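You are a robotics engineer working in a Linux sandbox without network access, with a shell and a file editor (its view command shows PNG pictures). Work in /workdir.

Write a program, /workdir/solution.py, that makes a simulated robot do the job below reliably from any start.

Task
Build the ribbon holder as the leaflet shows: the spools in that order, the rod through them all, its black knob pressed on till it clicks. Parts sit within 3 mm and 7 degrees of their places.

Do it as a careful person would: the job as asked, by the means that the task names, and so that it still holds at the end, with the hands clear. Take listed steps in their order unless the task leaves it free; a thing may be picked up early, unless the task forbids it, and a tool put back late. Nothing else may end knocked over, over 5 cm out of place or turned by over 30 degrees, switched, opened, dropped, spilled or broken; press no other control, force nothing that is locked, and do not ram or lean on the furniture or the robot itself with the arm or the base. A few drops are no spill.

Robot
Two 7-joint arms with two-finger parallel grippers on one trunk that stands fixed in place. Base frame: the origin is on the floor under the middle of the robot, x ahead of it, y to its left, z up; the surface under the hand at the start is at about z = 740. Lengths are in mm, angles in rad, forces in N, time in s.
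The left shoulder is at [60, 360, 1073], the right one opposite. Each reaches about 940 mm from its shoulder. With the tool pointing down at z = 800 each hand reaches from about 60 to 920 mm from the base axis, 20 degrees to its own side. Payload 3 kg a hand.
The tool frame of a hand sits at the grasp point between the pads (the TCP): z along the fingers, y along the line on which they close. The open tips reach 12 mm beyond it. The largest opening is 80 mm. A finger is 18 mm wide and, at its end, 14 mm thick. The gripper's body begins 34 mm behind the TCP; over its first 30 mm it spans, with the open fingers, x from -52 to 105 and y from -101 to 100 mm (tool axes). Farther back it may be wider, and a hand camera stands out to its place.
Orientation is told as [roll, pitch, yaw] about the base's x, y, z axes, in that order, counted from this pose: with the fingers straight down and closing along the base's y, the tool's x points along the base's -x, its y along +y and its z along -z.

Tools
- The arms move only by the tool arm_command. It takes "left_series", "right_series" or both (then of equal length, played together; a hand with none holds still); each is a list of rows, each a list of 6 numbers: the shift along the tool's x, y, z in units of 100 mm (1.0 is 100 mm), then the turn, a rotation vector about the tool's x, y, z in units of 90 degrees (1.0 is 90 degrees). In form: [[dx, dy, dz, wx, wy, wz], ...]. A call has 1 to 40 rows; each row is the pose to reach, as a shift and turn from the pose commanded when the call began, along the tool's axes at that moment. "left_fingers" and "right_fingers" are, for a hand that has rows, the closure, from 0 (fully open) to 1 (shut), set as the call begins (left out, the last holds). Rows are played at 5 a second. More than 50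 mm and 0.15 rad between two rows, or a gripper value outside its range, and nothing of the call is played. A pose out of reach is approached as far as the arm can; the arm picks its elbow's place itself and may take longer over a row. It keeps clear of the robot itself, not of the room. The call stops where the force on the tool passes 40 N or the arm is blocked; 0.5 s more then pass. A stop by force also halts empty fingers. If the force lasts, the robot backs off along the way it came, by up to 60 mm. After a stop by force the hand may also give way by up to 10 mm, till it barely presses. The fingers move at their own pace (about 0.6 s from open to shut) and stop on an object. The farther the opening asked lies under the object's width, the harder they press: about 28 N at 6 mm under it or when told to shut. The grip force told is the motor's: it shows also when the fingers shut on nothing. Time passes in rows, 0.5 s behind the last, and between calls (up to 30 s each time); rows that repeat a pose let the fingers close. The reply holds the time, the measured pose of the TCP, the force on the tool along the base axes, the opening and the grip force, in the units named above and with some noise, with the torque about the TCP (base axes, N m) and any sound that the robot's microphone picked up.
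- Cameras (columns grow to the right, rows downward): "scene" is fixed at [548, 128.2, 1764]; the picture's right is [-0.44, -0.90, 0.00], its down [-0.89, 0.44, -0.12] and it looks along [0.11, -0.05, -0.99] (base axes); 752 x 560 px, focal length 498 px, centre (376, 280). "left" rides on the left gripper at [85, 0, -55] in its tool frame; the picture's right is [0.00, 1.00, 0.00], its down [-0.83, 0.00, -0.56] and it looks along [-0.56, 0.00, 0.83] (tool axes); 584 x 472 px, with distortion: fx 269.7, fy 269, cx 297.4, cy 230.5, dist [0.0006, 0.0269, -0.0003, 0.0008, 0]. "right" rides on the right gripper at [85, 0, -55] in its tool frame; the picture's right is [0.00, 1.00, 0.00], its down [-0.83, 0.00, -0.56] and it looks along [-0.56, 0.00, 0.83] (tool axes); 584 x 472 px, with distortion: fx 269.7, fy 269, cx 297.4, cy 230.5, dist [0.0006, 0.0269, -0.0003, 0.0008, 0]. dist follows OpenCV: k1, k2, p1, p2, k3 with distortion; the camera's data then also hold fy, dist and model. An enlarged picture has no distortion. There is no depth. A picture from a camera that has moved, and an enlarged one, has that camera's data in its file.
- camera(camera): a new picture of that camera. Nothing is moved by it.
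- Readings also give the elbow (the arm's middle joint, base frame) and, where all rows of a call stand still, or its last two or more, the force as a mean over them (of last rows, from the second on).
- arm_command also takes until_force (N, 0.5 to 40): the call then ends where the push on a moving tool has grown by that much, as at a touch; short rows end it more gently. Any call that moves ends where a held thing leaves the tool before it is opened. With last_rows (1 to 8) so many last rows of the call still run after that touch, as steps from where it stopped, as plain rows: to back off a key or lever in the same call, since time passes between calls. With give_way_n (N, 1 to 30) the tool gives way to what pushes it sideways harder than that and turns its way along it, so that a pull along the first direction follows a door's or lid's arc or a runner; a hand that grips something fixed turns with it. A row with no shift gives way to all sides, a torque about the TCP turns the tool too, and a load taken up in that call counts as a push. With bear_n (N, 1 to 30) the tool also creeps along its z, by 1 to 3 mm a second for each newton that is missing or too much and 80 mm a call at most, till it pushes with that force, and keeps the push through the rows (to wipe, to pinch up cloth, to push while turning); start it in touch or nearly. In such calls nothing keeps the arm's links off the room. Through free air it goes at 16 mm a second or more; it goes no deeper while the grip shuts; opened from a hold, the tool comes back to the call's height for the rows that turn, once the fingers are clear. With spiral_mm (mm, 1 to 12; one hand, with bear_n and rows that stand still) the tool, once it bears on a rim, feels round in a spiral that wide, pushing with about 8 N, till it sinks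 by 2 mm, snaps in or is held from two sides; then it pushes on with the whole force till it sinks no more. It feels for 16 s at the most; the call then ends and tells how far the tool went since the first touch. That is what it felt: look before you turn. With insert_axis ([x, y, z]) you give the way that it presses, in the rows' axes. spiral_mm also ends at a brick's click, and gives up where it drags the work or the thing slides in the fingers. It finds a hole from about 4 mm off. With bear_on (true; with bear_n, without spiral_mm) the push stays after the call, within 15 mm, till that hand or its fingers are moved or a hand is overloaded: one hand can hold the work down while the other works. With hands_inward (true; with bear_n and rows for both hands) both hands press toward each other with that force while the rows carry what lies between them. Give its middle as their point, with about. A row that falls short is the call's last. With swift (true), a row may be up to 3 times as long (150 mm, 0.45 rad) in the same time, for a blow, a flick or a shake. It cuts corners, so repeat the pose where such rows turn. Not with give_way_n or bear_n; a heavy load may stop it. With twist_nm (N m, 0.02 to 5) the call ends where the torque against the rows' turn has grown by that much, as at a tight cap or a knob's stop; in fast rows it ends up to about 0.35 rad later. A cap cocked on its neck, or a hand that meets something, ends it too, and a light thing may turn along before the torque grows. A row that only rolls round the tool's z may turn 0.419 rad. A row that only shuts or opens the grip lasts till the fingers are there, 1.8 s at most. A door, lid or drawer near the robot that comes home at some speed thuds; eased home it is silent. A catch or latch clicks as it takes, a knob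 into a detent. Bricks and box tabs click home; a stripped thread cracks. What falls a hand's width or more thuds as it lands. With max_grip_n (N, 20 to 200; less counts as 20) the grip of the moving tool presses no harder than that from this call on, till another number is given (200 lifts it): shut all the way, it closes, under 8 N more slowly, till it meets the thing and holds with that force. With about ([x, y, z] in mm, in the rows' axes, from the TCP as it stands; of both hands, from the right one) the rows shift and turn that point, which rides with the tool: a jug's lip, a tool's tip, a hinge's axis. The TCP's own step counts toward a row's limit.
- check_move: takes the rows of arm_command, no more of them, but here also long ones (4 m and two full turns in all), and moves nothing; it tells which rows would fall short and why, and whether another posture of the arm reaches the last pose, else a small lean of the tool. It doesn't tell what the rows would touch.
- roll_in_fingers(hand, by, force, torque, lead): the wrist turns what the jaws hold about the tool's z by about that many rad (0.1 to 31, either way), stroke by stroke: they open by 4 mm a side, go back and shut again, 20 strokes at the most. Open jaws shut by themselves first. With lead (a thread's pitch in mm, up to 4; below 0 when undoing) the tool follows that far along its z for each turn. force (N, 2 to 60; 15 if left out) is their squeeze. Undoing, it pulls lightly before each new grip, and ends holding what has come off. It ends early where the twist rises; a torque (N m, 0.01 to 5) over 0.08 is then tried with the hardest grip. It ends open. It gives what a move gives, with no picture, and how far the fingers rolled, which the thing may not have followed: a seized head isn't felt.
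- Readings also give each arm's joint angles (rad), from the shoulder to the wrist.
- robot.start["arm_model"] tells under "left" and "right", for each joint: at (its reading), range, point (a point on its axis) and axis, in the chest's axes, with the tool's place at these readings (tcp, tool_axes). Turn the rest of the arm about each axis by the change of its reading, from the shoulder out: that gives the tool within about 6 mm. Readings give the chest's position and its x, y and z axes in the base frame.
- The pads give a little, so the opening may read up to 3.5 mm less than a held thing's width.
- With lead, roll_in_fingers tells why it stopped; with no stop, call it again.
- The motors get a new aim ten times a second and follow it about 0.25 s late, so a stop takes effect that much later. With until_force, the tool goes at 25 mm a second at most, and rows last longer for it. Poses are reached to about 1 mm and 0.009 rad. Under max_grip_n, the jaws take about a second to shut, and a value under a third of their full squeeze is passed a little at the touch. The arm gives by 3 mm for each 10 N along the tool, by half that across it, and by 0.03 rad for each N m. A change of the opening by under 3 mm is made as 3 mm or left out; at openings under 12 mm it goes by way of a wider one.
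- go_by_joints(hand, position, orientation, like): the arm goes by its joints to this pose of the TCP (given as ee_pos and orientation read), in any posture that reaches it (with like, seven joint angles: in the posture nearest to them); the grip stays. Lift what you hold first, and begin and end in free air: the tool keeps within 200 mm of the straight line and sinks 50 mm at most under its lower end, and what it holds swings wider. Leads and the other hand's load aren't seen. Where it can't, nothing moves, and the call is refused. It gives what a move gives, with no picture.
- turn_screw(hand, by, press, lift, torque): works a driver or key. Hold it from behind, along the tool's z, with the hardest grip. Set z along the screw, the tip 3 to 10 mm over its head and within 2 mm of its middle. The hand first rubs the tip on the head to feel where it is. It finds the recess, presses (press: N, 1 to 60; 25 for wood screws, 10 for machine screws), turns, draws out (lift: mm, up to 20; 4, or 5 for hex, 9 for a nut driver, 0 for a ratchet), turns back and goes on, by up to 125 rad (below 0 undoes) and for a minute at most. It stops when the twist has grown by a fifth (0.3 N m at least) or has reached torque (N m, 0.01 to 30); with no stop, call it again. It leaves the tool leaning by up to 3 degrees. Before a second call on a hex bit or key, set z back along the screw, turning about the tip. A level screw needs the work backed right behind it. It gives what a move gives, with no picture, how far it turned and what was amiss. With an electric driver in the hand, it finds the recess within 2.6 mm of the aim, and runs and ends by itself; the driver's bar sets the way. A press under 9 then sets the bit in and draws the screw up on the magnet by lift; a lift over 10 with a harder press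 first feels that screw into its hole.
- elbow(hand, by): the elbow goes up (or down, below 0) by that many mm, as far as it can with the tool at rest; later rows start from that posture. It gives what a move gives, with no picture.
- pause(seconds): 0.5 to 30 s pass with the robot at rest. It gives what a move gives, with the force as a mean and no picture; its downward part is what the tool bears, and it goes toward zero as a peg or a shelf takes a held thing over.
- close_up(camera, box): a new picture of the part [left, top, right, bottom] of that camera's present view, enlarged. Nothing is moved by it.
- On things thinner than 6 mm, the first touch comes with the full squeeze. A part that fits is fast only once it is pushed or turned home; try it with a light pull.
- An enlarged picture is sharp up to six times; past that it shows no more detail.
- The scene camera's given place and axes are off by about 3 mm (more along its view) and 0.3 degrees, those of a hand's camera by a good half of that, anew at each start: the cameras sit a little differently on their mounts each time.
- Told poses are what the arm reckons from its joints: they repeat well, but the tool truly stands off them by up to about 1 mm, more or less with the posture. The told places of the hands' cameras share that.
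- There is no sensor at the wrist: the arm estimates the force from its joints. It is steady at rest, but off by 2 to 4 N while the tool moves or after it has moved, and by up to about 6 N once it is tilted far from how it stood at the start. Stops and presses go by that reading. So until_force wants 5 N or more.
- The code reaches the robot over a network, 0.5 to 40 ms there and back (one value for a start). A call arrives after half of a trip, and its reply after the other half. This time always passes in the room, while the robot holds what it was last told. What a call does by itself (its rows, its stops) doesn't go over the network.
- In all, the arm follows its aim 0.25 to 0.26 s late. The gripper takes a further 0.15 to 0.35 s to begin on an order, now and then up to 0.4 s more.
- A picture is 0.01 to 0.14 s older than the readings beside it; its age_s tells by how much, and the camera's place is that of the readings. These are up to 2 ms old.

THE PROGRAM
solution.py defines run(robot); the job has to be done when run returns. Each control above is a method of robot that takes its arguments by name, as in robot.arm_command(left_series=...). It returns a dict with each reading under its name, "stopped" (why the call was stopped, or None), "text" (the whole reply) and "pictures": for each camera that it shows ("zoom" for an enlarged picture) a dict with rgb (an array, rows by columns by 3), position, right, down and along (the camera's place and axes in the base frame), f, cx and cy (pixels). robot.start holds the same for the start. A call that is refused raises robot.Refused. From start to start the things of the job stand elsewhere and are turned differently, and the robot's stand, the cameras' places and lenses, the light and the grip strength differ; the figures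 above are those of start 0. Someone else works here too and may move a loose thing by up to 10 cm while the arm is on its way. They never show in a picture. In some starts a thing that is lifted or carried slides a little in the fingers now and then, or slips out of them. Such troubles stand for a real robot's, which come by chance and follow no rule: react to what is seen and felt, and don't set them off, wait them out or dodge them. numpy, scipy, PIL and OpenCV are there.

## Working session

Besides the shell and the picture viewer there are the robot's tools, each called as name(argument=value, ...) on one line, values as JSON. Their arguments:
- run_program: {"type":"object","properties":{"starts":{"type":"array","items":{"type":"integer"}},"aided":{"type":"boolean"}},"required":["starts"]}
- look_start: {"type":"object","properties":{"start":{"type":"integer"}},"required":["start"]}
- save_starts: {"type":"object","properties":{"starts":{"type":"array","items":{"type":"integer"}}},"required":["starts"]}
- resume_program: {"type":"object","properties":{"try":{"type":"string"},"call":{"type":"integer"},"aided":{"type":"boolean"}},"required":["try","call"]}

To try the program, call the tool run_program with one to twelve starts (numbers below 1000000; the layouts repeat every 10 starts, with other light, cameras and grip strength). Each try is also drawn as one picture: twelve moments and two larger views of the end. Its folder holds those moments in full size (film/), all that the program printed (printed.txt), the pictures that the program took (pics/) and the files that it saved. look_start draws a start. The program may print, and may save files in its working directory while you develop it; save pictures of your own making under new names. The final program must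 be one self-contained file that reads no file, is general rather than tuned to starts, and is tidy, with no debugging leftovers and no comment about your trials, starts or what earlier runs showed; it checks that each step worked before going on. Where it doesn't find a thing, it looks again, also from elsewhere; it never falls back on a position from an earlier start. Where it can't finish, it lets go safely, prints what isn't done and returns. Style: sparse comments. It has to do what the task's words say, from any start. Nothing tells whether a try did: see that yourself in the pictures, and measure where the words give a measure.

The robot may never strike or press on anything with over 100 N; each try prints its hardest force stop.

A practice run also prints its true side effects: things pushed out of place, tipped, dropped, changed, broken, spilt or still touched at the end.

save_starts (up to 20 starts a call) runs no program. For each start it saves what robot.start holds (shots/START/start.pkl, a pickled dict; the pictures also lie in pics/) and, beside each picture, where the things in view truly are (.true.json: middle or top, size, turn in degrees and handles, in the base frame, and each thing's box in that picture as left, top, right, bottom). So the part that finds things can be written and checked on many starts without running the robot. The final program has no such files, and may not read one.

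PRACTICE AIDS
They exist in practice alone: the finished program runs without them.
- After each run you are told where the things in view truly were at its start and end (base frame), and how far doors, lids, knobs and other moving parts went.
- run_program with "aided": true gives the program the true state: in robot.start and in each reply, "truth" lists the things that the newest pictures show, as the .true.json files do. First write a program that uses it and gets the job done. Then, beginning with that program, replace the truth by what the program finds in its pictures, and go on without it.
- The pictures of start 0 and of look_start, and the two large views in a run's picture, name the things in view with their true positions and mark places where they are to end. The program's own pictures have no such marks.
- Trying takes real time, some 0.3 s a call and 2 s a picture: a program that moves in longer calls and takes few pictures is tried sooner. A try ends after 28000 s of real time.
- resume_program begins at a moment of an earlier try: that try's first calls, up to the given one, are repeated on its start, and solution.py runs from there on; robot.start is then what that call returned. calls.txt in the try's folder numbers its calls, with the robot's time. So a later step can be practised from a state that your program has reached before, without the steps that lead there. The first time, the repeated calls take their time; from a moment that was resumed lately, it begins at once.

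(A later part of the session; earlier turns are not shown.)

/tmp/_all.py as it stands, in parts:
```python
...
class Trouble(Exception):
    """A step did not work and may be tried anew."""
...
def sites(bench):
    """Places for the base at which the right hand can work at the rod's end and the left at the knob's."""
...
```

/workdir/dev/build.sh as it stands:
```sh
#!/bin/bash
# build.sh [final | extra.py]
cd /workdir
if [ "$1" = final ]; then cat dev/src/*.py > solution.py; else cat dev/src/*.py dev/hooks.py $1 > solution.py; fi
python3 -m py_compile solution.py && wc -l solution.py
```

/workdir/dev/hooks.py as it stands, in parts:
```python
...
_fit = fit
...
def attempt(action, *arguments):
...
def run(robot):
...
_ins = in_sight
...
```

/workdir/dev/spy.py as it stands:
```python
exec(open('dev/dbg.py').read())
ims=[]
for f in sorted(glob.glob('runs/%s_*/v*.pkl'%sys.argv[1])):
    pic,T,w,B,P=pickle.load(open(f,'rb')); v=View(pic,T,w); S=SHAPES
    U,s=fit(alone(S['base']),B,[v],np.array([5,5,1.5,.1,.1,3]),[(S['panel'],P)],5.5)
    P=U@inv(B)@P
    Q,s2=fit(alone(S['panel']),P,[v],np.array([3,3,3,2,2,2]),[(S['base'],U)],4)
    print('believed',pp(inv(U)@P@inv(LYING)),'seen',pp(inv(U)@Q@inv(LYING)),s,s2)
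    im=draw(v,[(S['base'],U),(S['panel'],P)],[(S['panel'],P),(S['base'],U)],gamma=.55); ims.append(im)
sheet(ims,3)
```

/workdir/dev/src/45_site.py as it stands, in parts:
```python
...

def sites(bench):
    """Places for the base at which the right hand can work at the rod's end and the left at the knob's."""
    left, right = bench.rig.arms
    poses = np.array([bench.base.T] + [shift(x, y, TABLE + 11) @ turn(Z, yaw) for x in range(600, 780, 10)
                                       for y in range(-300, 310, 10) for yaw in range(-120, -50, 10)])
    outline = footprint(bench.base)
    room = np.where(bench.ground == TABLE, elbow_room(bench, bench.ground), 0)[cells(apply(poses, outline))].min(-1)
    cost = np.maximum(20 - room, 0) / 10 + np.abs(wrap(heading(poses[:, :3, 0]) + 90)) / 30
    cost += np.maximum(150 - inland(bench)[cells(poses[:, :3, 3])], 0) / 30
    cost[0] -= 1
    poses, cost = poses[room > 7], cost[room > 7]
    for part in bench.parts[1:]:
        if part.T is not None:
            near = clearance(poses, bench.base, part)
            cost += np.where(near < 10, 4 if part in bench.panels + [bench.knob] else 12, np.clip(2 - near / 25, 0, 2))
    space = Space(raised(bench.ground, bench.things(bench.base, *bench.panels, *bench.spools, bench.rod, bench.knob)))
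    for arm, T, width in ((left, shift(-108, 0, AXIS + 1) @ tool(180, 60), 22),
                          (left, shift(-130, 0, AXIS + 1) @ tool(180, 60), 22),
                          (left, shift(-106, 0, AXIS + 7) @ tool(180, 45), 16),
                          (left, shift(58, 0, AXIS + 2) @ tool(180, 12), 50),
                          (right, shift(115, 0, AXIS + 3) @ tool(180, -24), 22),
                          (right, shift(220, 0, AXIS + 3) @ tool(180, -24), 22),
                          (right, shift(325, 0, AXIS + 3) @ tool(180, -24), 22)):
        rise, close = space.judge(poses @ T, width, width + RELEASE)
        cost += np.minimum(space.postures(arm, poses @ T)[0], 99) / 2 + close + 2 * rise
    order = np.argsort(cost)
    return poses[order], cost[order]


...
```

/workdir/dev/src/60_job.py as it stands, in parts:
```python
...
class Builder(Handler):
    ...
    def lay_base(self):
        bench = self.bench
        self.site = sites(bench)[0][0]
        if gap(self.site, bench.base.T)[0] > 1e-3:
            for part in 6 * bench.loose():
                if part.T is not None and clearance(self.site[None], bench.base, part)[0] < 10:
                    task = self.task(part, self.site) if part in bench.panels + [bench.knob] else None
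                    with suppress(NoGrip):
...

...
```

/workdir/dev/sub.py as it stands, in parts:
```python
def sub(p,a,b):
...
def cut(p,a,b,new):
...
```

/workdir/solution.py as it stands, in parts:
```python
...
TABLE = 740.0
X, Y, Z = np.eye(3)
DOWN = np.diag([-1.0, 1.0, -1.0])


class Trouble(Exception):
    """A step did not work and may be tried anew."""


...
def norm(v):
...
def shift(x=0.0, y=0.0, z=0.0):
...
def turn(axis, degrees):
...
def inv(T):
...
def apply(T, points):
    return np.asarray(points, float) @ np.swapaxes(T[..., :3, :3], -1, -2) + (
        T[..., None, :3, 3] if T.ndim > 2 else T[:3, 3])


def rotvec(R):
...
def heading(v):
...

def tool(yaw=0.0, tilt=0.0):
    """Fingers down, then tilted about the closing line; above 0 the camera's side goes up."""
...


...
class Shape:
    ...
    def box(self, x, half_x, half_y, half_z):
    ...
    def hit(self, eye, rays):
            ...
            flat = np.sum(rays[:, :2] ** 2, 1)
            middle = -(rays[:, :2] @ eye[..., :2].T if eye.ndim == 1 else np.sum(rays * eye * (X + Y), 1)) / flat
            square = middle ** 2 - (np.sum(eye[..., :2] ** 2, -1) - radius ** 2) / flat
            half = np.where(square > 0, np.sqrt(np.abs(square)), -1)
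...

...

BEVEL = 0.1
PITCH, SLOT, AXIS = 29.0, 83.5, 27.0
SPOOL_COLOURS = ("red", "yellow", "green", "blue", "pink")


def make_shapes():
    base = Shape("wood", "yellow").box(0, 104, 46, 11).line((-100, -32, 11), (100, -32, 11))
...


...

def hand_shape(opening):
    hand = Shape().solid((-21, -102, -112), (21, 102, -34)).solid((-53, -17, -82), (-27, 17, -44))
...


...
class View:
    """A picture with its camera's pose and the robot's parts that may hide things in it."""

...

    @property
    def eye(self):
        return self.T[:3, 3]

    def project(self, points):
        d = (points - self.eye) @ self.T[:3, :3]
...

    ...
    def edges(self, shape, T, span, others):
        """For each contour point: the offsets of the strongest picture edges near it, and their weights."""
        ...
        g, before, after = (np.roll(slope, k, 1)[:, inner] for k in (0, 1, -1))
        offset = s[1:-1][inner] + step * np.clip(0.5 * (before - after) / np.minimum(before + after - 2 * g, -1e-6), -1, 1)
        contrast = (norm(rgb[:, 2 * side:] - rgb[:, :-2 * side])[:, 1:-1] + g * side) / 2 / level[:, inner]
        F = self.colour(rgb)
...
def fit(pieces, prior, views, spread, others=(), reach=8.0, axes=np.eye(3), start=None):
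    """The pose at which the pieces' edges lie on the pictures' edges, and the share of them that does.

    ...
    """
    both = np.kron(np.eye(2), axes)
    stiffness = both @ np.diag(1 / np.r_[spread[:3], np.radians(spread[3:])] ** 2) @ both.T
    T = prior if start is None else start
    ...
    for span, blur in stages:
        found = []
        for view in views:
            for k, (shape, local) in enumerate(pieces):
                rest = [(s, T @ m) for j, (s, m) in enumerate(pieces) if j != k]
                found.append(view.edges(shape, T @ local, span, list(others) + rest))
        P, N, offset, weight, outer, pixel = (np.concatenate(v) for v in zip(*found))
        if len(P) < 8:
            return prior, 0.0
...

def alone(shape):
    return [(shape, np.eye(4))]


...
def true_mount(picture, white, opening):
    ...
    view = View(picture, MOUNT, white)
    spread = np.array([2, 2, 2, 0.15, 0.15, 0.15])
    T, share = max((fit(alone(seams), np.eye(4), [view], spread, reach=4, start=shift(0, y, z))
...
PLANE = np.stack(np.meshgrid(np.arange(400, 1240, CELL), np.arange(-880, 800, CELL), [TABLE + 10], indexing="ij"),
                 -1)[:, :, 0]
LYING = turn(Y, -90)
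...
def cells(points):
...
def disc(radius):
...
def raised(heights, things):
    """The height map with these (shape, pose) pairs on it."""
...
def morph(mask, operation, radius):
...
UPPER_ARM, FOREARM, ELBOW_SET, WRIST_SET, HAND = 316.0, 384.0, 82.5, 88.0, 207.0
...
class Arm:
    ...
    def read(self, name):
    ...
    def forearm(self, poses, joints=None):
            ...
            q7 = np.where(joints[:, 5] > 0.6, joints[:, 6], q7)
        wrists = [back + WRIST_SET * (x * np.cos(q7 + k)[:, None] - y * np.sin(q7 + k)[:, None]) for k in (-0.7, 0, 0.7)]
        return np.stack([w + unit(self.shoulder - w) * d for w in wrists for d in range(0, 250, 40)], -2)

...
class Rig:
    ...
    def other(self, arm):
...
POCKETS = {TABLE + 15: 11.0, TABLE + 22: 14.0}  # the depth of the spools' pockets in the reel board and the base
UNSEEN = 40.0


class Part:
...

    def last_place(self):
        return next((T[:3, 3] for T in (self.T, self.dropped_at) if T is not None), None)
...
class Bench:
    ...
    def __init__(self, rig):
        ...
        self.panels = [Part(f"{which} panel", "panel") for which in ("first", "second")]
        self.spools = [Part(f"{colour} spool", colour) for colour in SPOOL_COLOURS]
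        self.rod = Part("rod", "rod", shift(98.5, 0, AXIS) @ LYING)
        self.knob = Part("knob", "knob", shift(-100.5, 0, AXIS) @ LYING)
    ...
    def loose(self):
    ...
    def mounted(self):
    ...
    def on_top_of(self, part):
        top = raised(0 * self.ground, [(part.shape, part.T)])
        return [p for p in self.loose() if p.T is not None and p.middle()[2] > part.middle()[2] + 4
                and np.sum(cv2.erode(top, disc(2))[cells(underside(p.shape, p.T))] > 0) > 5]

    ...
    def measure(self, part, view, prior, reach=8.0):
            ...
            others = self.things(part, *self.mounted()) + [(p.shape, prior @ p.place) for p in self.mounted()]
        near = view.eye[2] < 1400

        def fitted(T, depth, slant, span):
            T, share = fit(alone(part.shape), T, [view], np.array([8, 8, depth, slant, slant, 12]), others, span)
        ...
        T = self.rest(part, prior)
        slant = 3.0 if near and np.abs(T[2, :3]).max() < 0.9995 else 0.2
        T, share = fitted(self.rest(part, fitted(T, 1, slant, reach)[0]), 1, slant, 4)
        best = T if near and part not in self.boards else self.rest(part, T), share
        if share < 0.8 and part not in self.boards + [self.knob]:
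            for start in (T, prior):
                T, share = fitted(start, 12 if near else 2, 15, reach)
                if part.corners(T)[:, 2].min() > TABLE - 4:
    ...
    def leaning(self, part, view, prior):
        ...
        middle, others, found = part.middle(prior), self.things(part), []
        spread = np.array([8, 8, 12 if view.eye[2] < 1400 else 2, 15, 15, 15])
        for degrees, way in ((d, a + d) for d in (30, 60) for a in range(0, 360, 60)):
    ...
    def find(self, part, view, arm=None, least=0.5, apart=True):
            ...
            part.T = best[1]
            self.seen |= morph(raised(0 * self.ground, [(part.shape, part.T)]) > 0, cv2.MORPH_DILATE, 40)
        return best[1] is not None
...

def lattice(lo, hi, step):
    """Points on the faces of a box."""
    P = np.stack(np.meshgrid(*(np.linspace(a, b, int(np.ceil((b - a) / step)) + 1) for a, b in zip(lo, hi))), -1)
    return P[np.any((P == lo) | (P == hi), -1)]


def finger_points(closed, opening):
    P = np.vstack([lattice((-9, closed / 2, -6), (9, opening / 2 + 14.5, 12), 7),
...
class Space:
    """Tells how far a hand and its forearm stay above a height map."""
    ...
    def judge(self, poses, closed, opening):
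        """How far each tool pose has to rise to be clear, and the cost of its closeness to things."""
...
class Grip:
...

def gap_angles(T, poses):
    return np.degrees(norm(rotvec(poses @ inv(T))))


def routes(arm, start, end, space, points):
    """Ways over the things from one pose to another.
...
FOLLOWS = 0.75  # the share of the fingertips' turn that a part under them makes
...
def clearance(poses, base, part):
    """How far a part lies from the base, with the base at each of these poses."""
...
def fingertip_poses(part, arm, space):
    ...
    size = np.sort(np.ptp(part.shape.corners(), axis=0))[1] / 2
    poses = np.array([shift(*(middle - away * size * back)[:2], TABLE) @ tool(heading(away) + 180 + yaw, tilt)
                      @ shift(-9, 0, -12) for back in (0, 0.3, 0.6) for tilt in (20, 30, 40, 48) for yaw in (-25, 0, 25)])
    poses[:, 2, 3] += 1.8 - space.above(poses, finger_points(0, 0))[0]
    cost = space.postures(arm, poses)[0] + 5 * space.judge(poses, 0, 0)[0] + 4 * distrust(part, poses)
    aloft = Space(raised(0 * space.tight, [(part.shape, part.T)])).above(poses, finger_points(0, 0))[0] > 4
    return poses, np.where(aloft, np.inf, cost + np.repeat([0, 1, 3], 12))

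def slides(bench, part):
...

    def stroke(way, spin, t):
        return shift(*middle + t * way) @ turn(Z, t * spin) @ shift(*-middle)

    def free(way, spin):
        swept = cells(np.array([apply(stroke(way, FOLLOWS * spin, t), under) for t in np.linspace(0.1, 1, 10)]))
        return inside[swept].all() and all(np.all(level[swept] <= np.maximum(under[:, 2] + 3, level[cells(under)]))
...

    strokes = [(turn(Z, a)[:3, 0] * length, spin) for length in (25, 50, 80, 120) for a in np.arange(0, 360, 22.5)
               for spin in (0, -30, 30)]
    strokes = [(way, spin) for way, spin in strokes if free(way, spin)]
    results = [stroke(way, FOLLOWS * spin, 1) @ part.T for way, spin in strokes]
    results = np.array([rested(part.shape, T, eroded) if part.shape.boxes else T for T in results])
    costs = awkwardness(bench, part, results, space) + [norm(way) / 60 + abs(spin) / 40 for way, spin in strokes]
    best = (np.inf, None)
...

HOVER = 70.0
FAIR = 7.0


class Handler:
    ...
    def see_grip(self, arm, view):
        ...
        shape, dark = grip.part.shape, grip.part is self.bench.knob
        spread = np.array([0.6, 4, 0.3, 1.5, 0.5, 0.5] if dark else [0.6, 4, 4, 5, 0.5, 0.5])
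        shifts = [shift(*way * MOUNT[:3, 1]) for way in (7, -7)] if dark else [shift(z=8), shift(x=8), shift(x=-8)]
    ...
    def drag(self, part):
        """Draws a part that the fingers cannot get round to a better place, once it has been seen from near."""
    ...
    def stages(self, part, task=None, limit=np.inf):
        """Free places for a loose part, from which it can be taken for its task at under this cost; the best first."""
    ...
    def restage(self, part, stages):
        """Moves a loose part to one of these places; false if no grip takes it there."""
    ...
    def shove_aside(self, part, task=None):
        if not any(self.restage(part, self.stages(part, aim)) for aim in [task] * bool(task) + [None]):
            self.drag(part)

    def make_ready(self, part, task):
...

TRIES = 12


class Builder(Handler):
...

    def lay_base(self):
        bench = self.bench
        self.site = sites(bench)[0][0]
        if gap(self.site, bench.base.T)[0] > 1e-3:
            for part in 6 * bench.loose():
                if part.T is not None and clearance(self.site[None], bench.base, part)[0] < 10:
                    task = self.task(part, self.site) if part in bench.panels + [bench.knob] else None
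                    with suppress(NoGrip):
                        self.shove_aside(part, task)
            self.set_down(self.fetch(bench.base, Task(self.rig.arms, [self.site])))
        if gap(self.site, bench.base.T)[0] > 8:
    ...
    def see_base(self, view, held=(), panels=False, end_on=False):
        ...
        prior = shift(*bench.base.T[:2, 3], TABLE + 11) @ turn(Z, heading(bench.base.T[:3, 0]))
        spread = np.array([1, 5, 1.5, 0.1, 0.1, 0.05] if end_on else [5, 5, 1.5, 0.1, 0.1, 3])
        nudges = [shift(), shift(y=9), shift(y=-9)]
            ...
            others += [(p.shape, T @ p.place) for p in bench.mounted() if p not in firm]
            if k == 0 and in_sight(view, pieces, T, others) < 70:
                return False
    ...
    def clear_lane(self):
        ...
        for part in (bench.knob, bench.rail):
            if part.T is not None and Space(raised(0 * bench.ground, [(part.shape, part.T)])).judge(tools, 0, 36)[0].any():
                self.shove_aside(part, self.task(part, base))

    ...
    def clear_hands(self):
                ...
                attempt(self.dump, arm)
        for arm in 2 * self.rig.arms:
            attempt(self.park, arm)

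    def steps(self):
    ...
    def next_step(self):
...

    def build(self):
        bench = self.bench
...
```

```bash
cd /workdir; cat dev/lg.sh; cat dev/hooks.py; dev/lg.sh 45_216 1 170 | awk '{ if ($1+0>=325 && $1+0<=420) print }' | head -120
```

```text
#!/bin/bash
# lg.sh RUN [from-line] : condensed log
f=$(ls /workdir/runs/$(printf %03d ${1%_*})_start$([[ $1 == *_* ]] && echo ${1#*_} || echo "*")/log.txt)
grep -v "noreach\| base 0.[89]\| base 1.0\|look .* 0.[89]\|free short \[ *-\?0\.[0-9]* *-\?0\.[0-9]* *-\?0\.\|grip 0.[89].*moved \[ *-\?[01]\.[0-9]* *-\?[01]\.[0-9]* *-\?[01]\.\|it sank and" $f | tail -n +${2:-1} | sed 's/  */ /g' | cut -c1-${3:-125}


# ================= dev hooks
import pickle as _pk, time as _tm, traceback as _tb, io as _io
np.set_printoptions(precision=1, suppress=True, linewidth=200)
_L = open('log.txt', 'w', buffering=1); _S = {'n': 0, 'k': 0, 'depth': 0, 'b': None, 't0': _tm.time()}
def _log(*a): print('%3d' % _S['n'], ' ' * _S['depth'], *a, file=_L)
def _pp(T): return '%s y%.1f t%.1f' % (T[:3, 3], wrap(heading(T[:3, 1]) - 90), tilt_of(T))
def _d(a, b):
    return '%s %s' % (a[:3, 3] - b[:3, 3], np.degrees(rotvec(a @ inv(b))))
_call = Rig.call
LIMIT = 2700
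def _c(self, name, **a):
    if _tm.time() - _S['t0'] > LIMIT: raise KeyboardInterrupt
    r = _call(self, name, **a); _S['n'] += 1
    if r.get('stopped'): 'as was asked' in r['stopped'] or _log('STOP', r['stopped'][:90])
    for l in r['text'].split('\n'):
        if 'heard' in l: _log('SOUND', l)
    if name == 'go_by_joints': _log('SWING')
    return r
Rig.call = _c
def _r(self, path):
    try: reply = self.rig.robot.check_move(**{f"{self.side}_series": self.rows(path)}); _S['n'] += 1
    except self.rig.robot.Refused as e: _log('check refused', str(e)[:80]); return False
    ok = not any("fall short" in key for key in reply)
    if not ok: _log('noreach', self.side, len(path), (reply['text'] + '(').split('(')[1][:40])
    return ok
Arm.reaches = _r
_fit = fit
def fit(pieces, prior, views, spread, others=(), *a, **k):
    T, share = _fit(pieces, prior, views, spread, others, *a, **k)
    _S['last'] = (pieces, T, share, views[-1], others, prior); _S['fits'] = _S.get('fits', [])[-15:] + [_S['last']]
    return T, share
def _shot(tag):
    pieces, T, share, view, others, prior = _S['last']
    if _S.get('view') is not view:
        _S['view'] = view; _S['im'] = (255 * (view.rgb[..., ::-1] / 255) ** .7).astype(np.uint8).copy()
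    im = _S['im']
    for j, (shape, m) in enumerate(pieces):
        P, N, o = shape.contour(apply(inv(T @ m), view.eye)); P = apply(T @ m, P)
        if len(P):
            k = view.sees(P, list(others) + [(s, T @ mm) for i, (s, mm) in enumerate(pieces) if i != j])
            for uv, oo in zip(view.project(P[k]), o[k]):
                cv2.circle(im, (int(uv[0] * 16), int(uv[1] * 16)), 16, (255, 0, 255) if oo else (255, 255, 0), -1, cv2.LINE_AA, 4)
    cv2.imwrite('f%03d.jpg' % _S['n'], im)
    _log(tag, '%.2f' % share, T[:3, 3], 'moved', _d(T, prior))
def _best(tag, T):
    fs = [f for f in _S['fits'] if f[3] is _S['last'][3] and f[0][0][0] is _S['last'][0][0][0]]
    k = min(range(len(fs)), key=lambda k: gap(fs[k][1], T)[0] + gap(fs[k][1], T)[1])
    _S['last'] = fs[k][:5] + (fs[0][5],); _shot(tag + ('#%d' % k if k else ''))
def _wrap(cls, name, before=None, after=None):
    f = getattr(cls, name)
    def g(self, *a, **k):
        if before: before(self, *a, **k)
        _S['depth'] += bool(before)
        try: r = f(self, *a, **k)
        except Trouble as e:
            if not getattr(e, 'told', 0): _log('TROUBLE in', name, e); e.told = 1
            raise
        finally: _S['depth'] -= bool(before)
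        if after: after(self, r, *a, **k)
        return r
    setattr(cls, name, g)
def _nm(a): return ' '.join(getattr(x, 'name', None) or getattr(x, 'side', '') for x in a)
def _state(self, tag):
    b = self.bench
    st = dict(parts=[(p.T, p.built, p.place) for p in b.boards + b.parts], top=b.top, clutter=b.clutter, ground=b.ground, site=self.site, cradles=b.cradles, seen=b.seen,
              arms=[(a.mount, a.white) for a in self.rig.arms], scene=(self.rig.scene_T, self.rig.scene_white),
              start={k: v for k, v in _S['start'].items() if k != 'truth'})
    import gzip
    if not any(a.load for a in self.rig.arms):
        with gzip.open('st%03d.pkl' % _S['n'], 'wb', compresslevel=1) as f: _pk.dump(st, f)
for _n in ('lay_base', 'lower', 'thread_rod', 'press_knob', 'push_knob_home', 'clear_hands'):
    if hasattr(Builder, _n):
        _wrap(Builder, _n, lambda s, *a, _n=_n, **k: (_log('==', _n, _nm(a), 'wall %d' % (_tm.time() - _S['t0'])), _state(s, _n)))
for _n in ('drag', 'search', 'put_away', 'dump', 'shove_aside'):
    _wrap(Handler, _n, lambda s, *a, _n=_n, **k: _log(_n, _nm(a)))
_wrap(Builder, 'gather', lambda s: _log('gather'))
_wrap(Arm, 'touch', None, lambda s, r, *a: a[2] and _log('touch', s.side, '%.1f' % r))
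_wrap(Handler, 'pick', None, lambda s, arm, p, t: _log('picked', p.name, arm.side, 'c%.1f' % arm.load.cost, _pp(arm.load.source @ arm.load.grasp), '->', _pp(arm.load.goal @ arm.load.grasp), 'w%.1f' % arm.opening))
def _ex(s, r, p, view):
    _S['last'] = (alone(p.shape), r[0], r[1], view, s.things(p), p.T); _shot('look ' + p.kind)
_wrap(Bench, 'examine', None, _ex)
_wrap(Arm, 'bear', None, lambda s, r, path, *a, **k: k or _log('stroke', _pp(path[0]), _pp(path[-1]), 'end', _d(s.T, path[-1])))
_wrap(Rig, 'squeeze', None, lambda s, r, f: _log('squeeze', f, s.left.T[:3, 3], s.right.T[:3, 3], s.left.read('wrist_force'), s.right.read('wrist_force')))
def attempt(action, *arguments):
    try: action(*arguments)
    except Trouble as why:
        if not getattr(why, 'told', 0): _log('TROUBLE', why)
        return False
    except Exception:
        _log('CRASH', _tb.format_exc()[-600:]); print('CRASH'); return False
    return True
_wrap(Handler, 'see_grip', None, lambda s, r, arm, v: _best('grip', arm.T @ inv(arm.load.grasp)))
_wrap(Builder, 'see_base', None, lambda s, r, *a, **k: (_best('base', s.bench.base.T) if r else _log('HIDDEN'), _S['pts'] < 130 and _log('points', _S['pts'])))
_wrap(Builder, 'seated', None, lambda s, r, p, *a: _shot('check %s %s' % (p.kind, r)))
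_wrap(Bench, 'find', None, lambda s, r, p, *a, **k: _log('find', p.name, r and p.T[:3, 3], r and p.T[:3, 2 if p.shape.drums else 0]))
_wrap(Arm, 'feel', None, lambda s, r, T, *a: _log('feel', s.side, 'hit' if r['stopped'] else 'free', 'short', s.T[:3, 3] - T[:3, 3], 'F', np.array(r[s.side + '_wrist_force'])))
_wrap(Arm, 'worm', lambda s, *a: _S.update(w=s.T), lambda s, r, *a: _log('worm', _d(s.T, _S['w']), 'F', s.read('wrist_force')))
_wrap(Builder, 'prepare', None, lambda s, r: _log('mounts', [_d(a.mount, MOUNT) for a in s.rig.arms]))
_wrap(Builder, 'holder_follows', None, lambda s, r, *a: _log('follows', r))
_wrap(Arm, 'raise_elbow', lambda s: s.read('elbow')[2] < s.shoulder[2] + 290 and _log('elbow', s.side))
RESUME = None
_run = run
def run(robot):
    _S['start'] = dict(robot.start)
    if RESUME:
        import gzip, base64
        st = _pk.loads(gzip.decompress(base64.b64decode(RESUME[0]))); _S['start'] = st['start']; _S['n'] = RESUME[1]
        init = Rig.__init__
        def ini(self, robot):
            class R: start = st['start']
            init(self, R); self.robot = robot; self.reply.update(robot.start)
        Rig.__init__ = ini
        def prep(self):
            b = self.bench
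            for p, (T, built, place) in zip(b.boards + b.parts, st['parts']): p.T, p.built, p.place = T, built, place
            b.top, b.clutter, b.ground, self.site = st['top'], st['clutter'], st['ground'], st['site']
            b.cradles, b.seen = st.get('cradles'), st.get('seen', st['top'].copy())
            for a, (m, w) in zip(self.rig.arms, st['arms']): a.mount, a.white = m, w
            self.rig.scene_T, self.rig.scene_white = st['scene']
            self.knob_fast = b.knob.built
            b.base.built = b.base.built or RESUME[1] > 30 and self.site is not None and gap(self.site, b.base.T)[0] < 8
        Builder.prepare = prep
    try: _run(robot)
    except KeyboardInterrupt: print('DEV STOP')
    except Exception:
        _log(_tb.format_exc()[-500:]); print(_tb.format_exc()[-200:])
    _log('END wall %d' % (_tm.time() - _S['t0']))
_P = open('postures.txt', 'w', buffering=1)
def _rec(self, r, name, **a):
    if name in ('arm_command', 'go_by_joints'):
        for arm in self.arms:
            if arm.side + '_series' in a or a.get('hand') == arm.side:
                print(_S['n'], arm.outward, *np.round(np.r_[arm.T[:3].ravel(), arm.joints, arm.read('elbow')], 4).tolist(), file=_P)
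_wrap(Rig, 'call', None, _rec)
_ins = in_sight
def in_sight(*a):
    _S['pts'] = _ins(*a); return _S['pts']
_wrap(Handler, 'restage', lambda s, p, st: st and _log('restage', p.name, len(st)))
332 picked rod right c5.2 [ 617. -236.2 756.6] y90.7 t-15.0 -> [ 733.3 -167.1 784.2] y110.5 t-26.1 w20.7
340 grip 0.94 [ 805.2 -364.7 801.3] moved [-0.5 0.3 -3.8] [ 8.2 3.1 -0.1]
340 HIDDEN
340 points 59
342 grip 0.97 [ 803.1 -362.4 780.2] moved [ 0.8 -1.4 2.2] [ 0. 0. -0.]
357 feel right hit short [ 10.9 -29.1 -0.1] F [-0.4 -0.4 -0.5]
358 feel right hit short [ 9.6 -27.4 0.3] F [-1.1 -0.9 -1.1]
359 feel right hit short [ 9.4 -25.3 0.1] F [-0.3 -0.3 -0.4]
359 touch right 20.0
361 TROUBLE in thread_rod the rod does not go home
361 == clear_hands wall 778
370 check panel True 0.88 [ 724.6 -143.9 797.3] moved [ 0.2 -0.8 0. ] [-0.3 -0.3 -0.3]
370 check panel True 0.83 [667.2 14.8 796.9] moved [-0.1 1. -0.4] [ 0.4 -0.6 0.1]
370 check red False 0.81 [675.3 -8.4 779.2] moved [-0.7 1.7 -0.1] [7. 2.5 2.4]
371 find red spool [673.9 -12.8 788.3] [ 0.3 -0.9 -0. ]
371 check yellow True 0.92 [686.2 -36.9 777.7] moved [ 0.2 0.5 -1.6] [-0.4 -0.1 -0. ]
371 check green True 0.88 [695.6 -63.9 778.8] moved [-0.3 0.8 -0.5] [4.6 1.7 1.7]
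371 check blue True 0.84 [706.2 -91.9 777.2] moved [ 0.4 0. -2.1] [0.1 0. 0. ]
371 check pink True 0.90 [ 715.7 -118.6 778. ] moved [-0. 0.6 -1.3] [1.7 0.6 0.6]
371 == thread_rod wall 803
380 picked rod right c2.2 [ 739.2 -183.2 787.7] y109.9 t-19.4 -> [ 729.6 -157.3 787.8] y110.3 t-22.2 w20.7
388 grip 0.94 [ 802.5 -357.7 803.9] moved [-0.9 2.1 -0.3] [1.1 0.4 0.3]
388 base 0.73 [697. -64.2 750.6] moved [ 1.3 0.1 -0.4] [-0. -0. 0.]
388 points 89
390 points 128
401 feel right free short [ 1.6 -3.6 1.4] F [ 0.1 -4.6 0.4]
401 touch right -3.1
404 == press_knob wall 892
415 picked knob left c4.0 [ 660.9 -202.7 758.8] y0.0 t-32.0 -> [658.4 40.6 778.1] y109.5 t58.2 w20.7
```

```bash
cd /workdir; awk '{ if ($1+0>=338 && $1+0<=361) print }' runs/045_start216/log.txt | cut -c1-160; echo; awk '{ if ($1+0>=325 && $1+0<=352) print }' runs/041_start202/log.txt | cut -c1-160; grep -h "touch right" runs/04[15]_*/log.txt | awk '{print $4}' | tr '\n' ' '; ls runs/045_start216 | head -5; sed -n 350,362p runs/045_start216/calls.txt | cut -c1-250
```

```text
340   grip 0.94 [ 805.2 -364.7  801.3] moved [-0.5  0.3 -3.8] [ 8.2  3.1 -0.1]
340   HIDDEN
340   points 59
342   grip 0.97 [ 803.1 -362.4  780.2] moved [ 0.8 -1.4  2.2] [ 0.  0. -0.]
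342   base 0.94 [698.6 -70.3 750.4] moved [ 1.3  0.5 -0.6] [-0. -0.  0.]
346   grip 0.98 [ 799.5 -351.4  777.5] moved [ 0.3 -0.6  0.5] [-0.1 -0.   0. ]
346   base 0.93 [697.9 -70.3 750.3] moved [-0.7 -0.  -0.7] [-0. -0.  0.]
353   feel right free short [ 0.4 -0.7 -0.1] F [-0.2 -3.6 -0.1]
357   feel right hit short [ 10.9 -29.1  -0.1] F [-0.4 -0.4 -0.5]
358   feel right hit short [  9.6 -27.4   0.3] F [-1.1 -0.9 -1.1]
359   feel right hit short [  9.4 -25.3   0.1] F [-0.3 -0.3 -0.4]
359   touch right 20.0
361   TROUBLE in thread_rod the rod does not go home
361  == clear_hands  wall 778

327   feel right hit short [ 3.  -7.1  1.3] F [-0.8 -1.2  2.4]
335   feel right hit short [ 2.2 -5.9  0.2] F [ 0.9 -2.6  0.3]
342   feel right free short [ 0.3 -0.2  0.6] F [ 0.9 -2.   2.3]
346   feel right hit short [ 10.5 -29.7   0.3] F [ 0.2 -0.7  0.2]
347   feel right hit short [  9.4 -28.2   0.2] F [ 0.5 -0.7  0.2]
348   feel right hit short [  9.3 -26.4  -0.9] F [ 0.4 -1.4 -0.6]
348   touch right 21.0
350   TROUBLE in thread_rod the rod does not go home
350  == clear_hands  wall 803
-3.0 -1.2 -4.5 21.0 -3.8 -2.8 -3.8 -9.4 -5.7 -1.7 -3.6 -2.6 -2.7 -2.6 -4.9 -1.5 -3.5 -3.0 -1.1 -3.0 -3.5 -3.5 -3.8 -2.1 7.6 20.0 -3.1 -2.1 -4.3 -1.2 -1.0 -2.0 calls.txt
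f007.jpg
f025.jpg
f032.jpg
f037.jpg
350 470.9 s arm_command
351 471.6 s arm_command
352 472.3 s arm_command
353 480.4 s arm_command
354 481.6 s arm_command
355 482.6 s arm_command
356 483.8 s arm_command
357 485.3 s arm_command
358 486.7 s arm_command
359 488.1 s arm_command
360 489.2 s arm_command
361 491.1 s arm_command
362 492.1 s arm_command
```

```bash
cd /workdir; cat dev/sub.py; awk 'length>120 {print FILENAME": "FNR": "length}' dev/src/*.py; dev/build.sh final; python3 -m pyflakes solution.py 2>&1 | head; python3 -m pycodestyle --max-line-length=120 solution.py 2>&1 | head; grep -n "fit(" dev/src/*.py | grep -v misfit | cut -c1-170; grep -n "fit(" dev/dbg.py dev/setup.py dev/spy.py | cut -c1-120
```

```text
def sub(p,a,b):
    import glob
    p=glob.glob('/workdir/dev/src/'+p+'*')[0] if p[0].isdigit() else '/workdir/dev/'+p
    s=open(p).read(); assert s.count(a)>=1,(p,a); open(p,'w').write(s.replace(a,b))
def cut(p,a,b,new):
    import glob
    p=glob.glob('/workdir/dev/src/'+p+'*')[0] if p[0].isdigit() else '/workdir/dev/'+p
    s=open(p).read(); i=s.index(a); j=s.index(b,i+1) if b else len(s); open(p,'w').write(s[:i]+new+s[j:])
dev/src/20_vision.py: 121: 123
dev/src/30_arm.py: 66: 121
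dev/src/45_site.py: 100: 122
dev/src/60_job.py: 202: 123
2259 solution.py
python3.13: No module named pyflakes
python3.13: No module named pycodestyle
dev/src/20_vision.py:134:def fit(pieces, prior, views, spread, others=(), reach=8.0, axes=np.eye(3), start=None):
dev/src/20_vision.py:203:    T, share = max((fit(alone(seams), np.eye(4), [view], spread, reach=4, start=shift(0, y, z))
dev/src/35_bench.py:122:            T, share = fit(alone(part.shape), T, [view], np.array([8, 8, depth, slant, slant, 12]), others, span)
dev/src/35_bench.py:145:                T, share = fit(alone(part.shape), T, [view], spread, others, reach)
dev/src/35_bench.py:177:                    T, share = fit(alone(knob.shape), T, [view], np.array([8, 8, 0.02, 0.02, 0.02, 15]), others, reach)
dev/src/50_handle.py:188:            T, share = fit(alone(shape), arm.T @ nudge @ inv(grip.grasp), [view], spread, others, 5.5,
dev/src/60_job.py:106:            T, share = fit(pieces, T, [view], spread, others, 5.5, prior[:3, :3])
dev/src/60_job.py:169:        T, share = fit(alone(part.shape), prior, [view], np.array([3, 3, 3, 4, 4, 4]), self.bench.things(part), 5.5)
dev/spy.py:5:    U,s=fit(alone(S['base']),B,[v],np.array([5,5,1.5,.1,.1,3]),[(S['panel'],P)],5.5)
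dev/spy.py:7:    Q,s2=fit(alone(S['panel']),P,[v],np.array([3,3,3,2,2,2]),[(S['base'],U)],4)
```

```bash
cd /workdir; cat > /tmp/tidy.py <<'EOF'
exec(open('dev/sub.py').read())
# geometry
sub('10', '''DOWN = np.diag([-1.0, 1.0, -1.0])
''', '''DOWN = np.diag([-1.0, 1.0, -1.0])

SPOOL_COLOURS = ("red", "yellow", "green", "blue", "pink")  # the leaflet's order, from the knob's end
PITCH, SLOT, AXIS = 29.0, 83.5, 27.0  # from the base's middle: to the next pocket, to a panel, up to the rod
BEVEL = 0.1
''')
sub('10', '''BEVEL = 0.1
PITCH, SLOT, AXIS = 29.0, 83.5, 27.0
SPOOL_COLOURS = ("red", "yellow", "green", "blue", "pink")


def make_shapes''', '''def make_shapes''')
sub('10', '''            middle = -(rays[:, :2] @ eye[..., :2].T if eye.ndim == 1 else np.sum(rays * eye * (X + Y), 1)) / flat
''', '''            middle = -np.sum(rays[:, :2] * eye[..., :2], 1) / flat
''')
sub('10', '''    return np.asarray(points, float) @ np.swapaxes(T[..., :3, :3], -1, -2) + (
        T[..., None, :3, 3] if T.ndim > 2 else T[:3, 3])
''', '''    origin = T[..., None, :3, 3] if T.ndim > 2 else T[:3, 3]
    return np.asarray(points, float) @ np.swapaxes(T[..., :3, :3], -1, -2) + origin
''')
sub('10', '''def tool(yaw=0.0''', '''def gap_angles(T, poses):
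    return np.degrees(norm(rotvec(poses @ inv(T))))


def tool(yaw=0.0''')
sub('40', '''def gap_angles(T, poses):
    return np.degrees(norm(rotvec(poses @ inv(T))))


''', '')
sub('40', '''def lattice(lo, hi, step):
    """Points on the faces of a box."""
    P = np.stack(np.meshgrid(*(np.linspace(a, b, int(np.ceil((b - a) / step)) + 1) for a, b in zip(lo, hi))), -1)
    return P[np.any((P == lo) | (P == hi), -1)]


''', '')
sub('10', '''def hand_shape(''', '''def lattice(lo, hi, step):
    """Points on the faces of a box."""
    P = np.stack(np.meshgrid(*(np.linspace(a, b, int(np.ceil((b - a) / step)) + 1) for a, b in zip(lo, hi))), -1)
    return P[np.any((P == lo) | (P == hi), -1)]


def hand_shape(''')
# vision
sub('20', '''        offset = s[1:-1][inner] + step * np.clip(0.5 * (before - after) / np.minimum(before + after - 2 * g, -1e-6), -1, 1)
''', '''        peak = np.clip(0.5 * (before - after) / np.minimum(before + after - 2 * g, -1e-6), -1, 1)
        offset = s[1:-1][inner] + step * peak
''')
sub('20', 'def fit(pieces, prior, views, spread', 'def fit(pieces, prior, view, spread')
sub('20', "lie on the pictures' edges", "lie on the picture's edges")
sub('20', '''        found = []
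        for view in views:
            for k, (shape, local) in enumerate(pieces):
                rest = [(s, T @ m) for j, (s, m) in enumerate(pieces) if j != k]
                found.append(view.edges(shape, T @ local, span, list(others) + rest))
        P, N, offset, weight, outer, pixel = (np.concatenate(v) for v in zip(*found))
''', '''        P, N, offset, weight, outer, pixel = edges_of(view, pieces, T, span, others)
''')
sub('20', '''def fit(pieces''', '''def edges_of(view, pieces, T, span, others):
    """Like `View.edges`, for (shape, local pose) pieces that stand together at T and may hide each other."""
    placed = [(shape, T @ local) for shape, local in pieces]
    found = [view.edges(*piece, span, [*others, *(p for p in placed if p is not piece)]) for piece in placed]
    return [np.concatenate(column) for column in zip(*found)]


def fit(pieces''')
cut('20', 'def in_sight(', 'def alone(', '')
sub('60', 'in_sight(view, pieces, T, others) < 70', 'len(edges_of(view, pieces, T, 1.0, others)[0]) < 70')
for f in ('20', '35', '50', '60'):
    sub(f, '[view]', 'view')
sub('20', 'np.r_[spread[:3], np.radians(spread[3:])]', 'np.r_[spread[:3], np.radians(spread[3:])]')
sub('20', 'spread = np.array([2, 2, 2, 0.15, 0.15, 0.15])', 'spread = (2, 2, 2, 0.15, 0.15, 0.15)')
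sub('35', 'np.array([8, 8, depth, slant, slant, 12])', '(8, 8, depth, slant, slant, 12)')
sub('35', 'np.array([8, 8, 12 if view.eye[2] < 1400 else 2, 15, 15, 15])', '(8, 8, 12 if view.near else 2, 15, 15, 15)')
sub('35', 'np.array([8, 8, 0.02, 0.02, 0.02, 15])', '(8, 8, 0.02, 0.02, 0.02, 15)')
sub('35', '''        near = view.eye[2] < 1400

''', '''
''')
sub('35', 'slant = 3.0 if near and', 'slant = 3.0 if view.near and')
sub('35', 'best = T if near and', 'best = T if view.near and')
sub('35', 'fitted(start, 12 if near else 2', 'fitted(start, 12 if view.near else 2')
sub('20', '''    def project(self''', '''    @property
    def near(self):
        return self.eye[2] < TABLE + 660

    def project(self''')
sub('50', 'np.array([0.6, 4, 0.3, 1.5, 0.5, 0.5] if dark else [0.6, 4, 4, 5, 0.5, 0.5])', '(0.6, 4, 0.3, 1.5, 0.5, 0.5) if dark else (0.6, 4, 4, 5, 0.5, 0.5)')
sub('60', 'np.array([1, 5, 1.5, 0.1, 0.1, 0.05] if end_on else [5, 5, 1.5, 0.1, 0.1, 3])', '(1, 5, 1.5, 0.1, 0.1, 0.05) if end_on else (5, 5, 1.5, 0.1, 0.1, 3)')
sub('60', 'np.array([3, 3, 3, 4, 4, 4])', '(3, 3, 3, 4, 4, 4)')
# arm
sub('30', '''        wrists = [back + WRIST_SET * (x * np.cos(q7 + k)[:, None] - y * np.sin(q7 + k)[:, None]) for k in (-0.7, 0, 0.7)]
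''', '''        wrists = [back + WRIST_SET * (x * np.cos(q) - y * np.sin(q)) for q in (q7[:, None] + k for k in (-0.7, 0, 0.7))]
''')
# site
sub('45', '''    poses = np.array([shift(*(middle - away * size * back)[:2], TABLE) @ tool(heading(away) + 180 + yaw, tilt)
                      @ shift(-9, 0, -12) for back in (0, 0.3, 0.6) for tilt in (20, 30, 40, 48) for yaw in (-25, 0, 25)])
''', '''    attitudes = [tool(heading(away) + 180 + yaw, tilt) for tilt in (20, 30, 40, 48) for yaw in (-25, 0, 25)]
    poses = np.array([shift(*(middle - away * size * back)[:2], TABLE) @ attitude @ shift(-9, 0, -12)
                      for back in (0, 0.3, 0.6) for attitude in attitudes])
''')
sub('45', 'np.repeat([0, 1, 3], 12)', 'np.repeat([0, 1, 3], len(attitudes))')
sub('45', '''    def stroke(way, spin, t):
        return shift(*middle + t * way) @ turn(Z, t * spin) @ shift(*-middle)

    def free(way, spin):
        swept = cells(np.array([apply(stroke(way, FOLLOWS * spin, t), under)''', '''    def stroke(way, yaw, t):
        return shift(*middle + t * way) @ turn(Z, t * yaw) @ shift(*-middle)

    def free(way, yaw):
        swept = cells(np.array([apply(stroke(way, FOLLOWS * yaw, t), under)''')
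sub('45', '''* length, spin) for length in (25, 50, 80, 120) for a in np.arange(0, 360, 22.5)
               for spin in (0, -30, 30)]
    strokes = [(way, spin) for way, spin in strokes if free(way, spin)]
    results = [stroke(way, FOLLOWS * spin, 1) @ part.T for way, spin in strokes]''', '''* length, yaw) for length in (25, 50, 80, 120) for a in np.arange(0, 360, 22.5)
               for yaw in (0, -30, 30)]
    strokes = [(way, yaw) for way, yaw in strokes if free(way, yaw)]
    results = [stroke(way, FOLLOWS * yaw, 1) @ part.T for way, yaw in strokes]''')
sub('45', 'abs(spin) / 40 for way, spin in strokes', 'abs(yaw) / 40 for way, yaw in strokes')
# handling
sub('50', '''        if not any(self.restage(part, self.stages(part, aim)) for aim in [task] * bool(task) + [None]):
            self.drag(part)
''', '''        """Gets a part out of the way, if possible to a place that suits its task."""
        if task and self.restage(part, self.stages(part, task)):
            return
        if not self.restage(part, self.stages(part)):
            self.drag(part)
''')
# job
sub('60', '''            for part in 6 * bench.loose():
                if part.T is not None and clearance(self.site[None], bench.base, part)[0] < 10:
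                    task = self.task(part, self.site) if part in bench.panels + [bench.knob] else None
                    with suppress(NoGrip):
                        self.shove_aside(part, task)
''', '''            for _ in range(6):
                self.clear_site()
''')
sub('60', '''    def lay_base(self):
''', '''    def clear_site(self):
        bench = self.bench
        for part in bench.loose():
            if part.T is not None and clearance(self.site[None], bench.base, part)[0] < 10:
                task = self.task(part, self.site) if part in bench.panels + [bench.knob] else None
                with suppress(NoGrip):
                    self.shove_aside(part, task)

    def lay_base(self):
''')
sub('60', '''            if part.T is not None and Space(raised(0 * bench.ground, [(part.shape, part.T)])).judge(tools, 0, 36)[0].any():
''', '''            if part.T is not None and Space(part.relief()).judge(tools, 0, 36)[0].any():
''')
sub('35', '''    def last_place(self):''', '''    def relief(self):
        """A height map with this part alone on it."""
        return raised(np.zeros(PLANE.shape[:2], np.float32), [(self.shape, self.T)])

    def last_place(self):''')
sub('35', 'top = raised(0 * self.ground, [(part.shape, part.T)])', 'top = cv2.erode(part.relief(), disc(2))')
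sub('35', 'np.sum(cv2.erode(top, disc(2))[cells', 'np.sum(top[cells')
sub('35', 'morph(raised(0 * self.ground, [(part.shape, part.T)]) > 0', 'morph(part.relief() > 0')
sub('45', 'Space(raised(0 * space.tight, [(part.shape, part.T)]))', 'Space(part.relief())')
sub('60', '''        for arm in 2 * self.rig.arms:
            attempt(self.park, arm)
''', '''        for arm in [arm for arm in self.rig.arms if not attempt(self.park, arm)]:
            attempt(self.park, arm)
''')
cut('60', '    def build(self):', 'def run(robot)', '''    def assemble(self):
        """Does the steps in order; after a failure it frees the hands, looks at everything anew and goes on."""
        tries, most = TRIES, 0
        while tries and self.next_step():
            if not attempt(self.next_step()):
                tries -= 1
                self.clear_hands()
                attempt(self.audit)
            elif len(self.bench.mounted()) >= most:
                tries, most = TRIES, len(self.bench.mounted()) + 1

    def build(self):
        bench = self.bench
        if any(attempt(self.prepare) for _ in range(3)):
            self.assemble()
        self.clear_hands()
        undone = [p.name for p in bench.parts if not (self.knob_fast if p is bench.knob else p.built)]
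        print("Not in place: " + ", ".join(undone) if undone else "The ribbon holder is built.")


''')
sub('35', '''        self.spools = [Part(f"{colour} spool", colour) for colour in SPOOL_COLOURS]
''', '''        self.spools = [Part(f"{colour} spool", colour, shift((k - 2) * PITCH, 0, AXIS) @ LYING)
                       for k, colour in enumerate(SPOOL_COLOURS)]
''')
sub('60', 'TRIES = 12\n', 'TRIES = 12  # for each step\n')
sub('50', '''HOVER = 70.0
FAIR = 7.0
''', '''HOVER = 70.0
FAIR = 7.0  # the cost of a grip over which a better place is sought for the part
''')
sub('35', 'UNSEEN = 40.0\n', 'UNSEEN = 40.0\n')
# hooks
sub('hooks.py', '''def fit(pieces, prior, views, spread, others=(), *a, **k):
    T, share = _fit(pieces, prior, views, spread, others, *a, **k)
    _S['last'] = (pieces, T, share, views[-1], others, prior)''', '''def fit(pieces, prior, view, spread, others=(), *a, **k):
    T, share = _fit(pieces, prior, view, spread, others, *a, **k)
    _S['last'] = (pieces, T, share, view, others, prior)''')
sub('hooks.py', '''_ins = in_sight
def in_sight(*a):
    _S['pts'] = _ins(*a); return _S['pts']
''', '''_eo = edges_of
def edges_of(view, pieces, T, span, others):
    r = _eo(view, pieces, T, span, others)
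    if span == 1.0: _S['pts'] = len(r[0])
    return r
''')
EOF
python3 /tmp/tidy.py && dev/build.sh final && awk 'length>120 {print FILENAME": "FNR": "length}' solution.py
cat > dev/lint.py <<'EOF'
import ast,re,sys
s=open('/workdir/solution.py').read(); t=ast.parse(s)
names=[]
for n in ast.walk(t):
    if isinstance(n,(ast.FunctionDef,ast.ClassDef)): names.append(n.name)
for n in t.body:
    if isinstance(n,ast.Assign):
        for x in ast.walk(n.targets[0]):
            if isinstance(x,ast.Name): names.append(x.id)
for n in ast.walk(t):
    if isinstance(n,ast.Attribute) and isinstance(n.ctx,ast.Store): names.append(n.attr)
for n in set(names):
    if len(re.findall(r'\b'+n+r'\b',s))<2: print('unused',n)
loads={n.attr for n in ast.walk(t) if isinstance(n,ast.Attribute) and isinstance(n.ctx,ast.Load)}
for n in ast.walk(t):
    if isinstance(n,ast.Attribute) and isinstance(n.ctx,ast.Store) and n.attr not in loads: print('attr never read',n.attr)
for f in ast.walk(t):
    if isinstance(f,ast.FunctionDef):
        st={x.id for x in ast.walk(f) if isinstance(x,ast.Name) and isinstance(x.ctx,ast.Store)}|{a.arg for a in f.args.args}
        ld={x.id for x in ast.walk(f) if isinstance(x,ast.Name) and isinstance(x.ctx,ast.Load)}
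        u=st-ld-{'_','self'}
        if u: print(f.name,u)
import builtins
g=set(dir(builtins))|{x.id for x in ast.walk(t) if isinstance(x,ast.Name) and isinstance(x.ctx,ast.Store)}|{a.arg for a in ast.walk(t) if isinstance(a,ast.arg)}|set(names)|{'np','cv2','ndimage','optimize','Rotation','suppress','why'}
print('undefined',{x.id for x in ast.walk(t) if isinstance(x,ast.Name)}-g)
EOF
python3 dev/lint.py; python3 -c "import solution; print('ok')"; diff -r dev/src dev/src_bak_045 | grep -c '^[<>]'
```

```text
2274 solution.py
unused run
undefined set()
ok
187
```

```bash
cd /workdir; python3 - <<'EOF'
exec(open('dev/sub.py').read())
sub('45','def sites(bench):\n    """Places for the base at which','def best_site(bench):\n    """A place for the base at which')
sub('45','''    order = np.argsort(cost)
    return poses[order], cost[order]
''','''    return poses[cost.argmin()]
''')
sub('45','''    poses, cost = poses[room > 7], cost[room > 7]
''','''    poses, cost = poses[room > 7], cost[room > 7]
    if not len(poses):
        raise Trouble("there is no room for the base")
''')
sub('60','sites(bench)[0][0]','best_site(bench)')
EOF
dev/build.sh
```

```text
2417 solution.py
```

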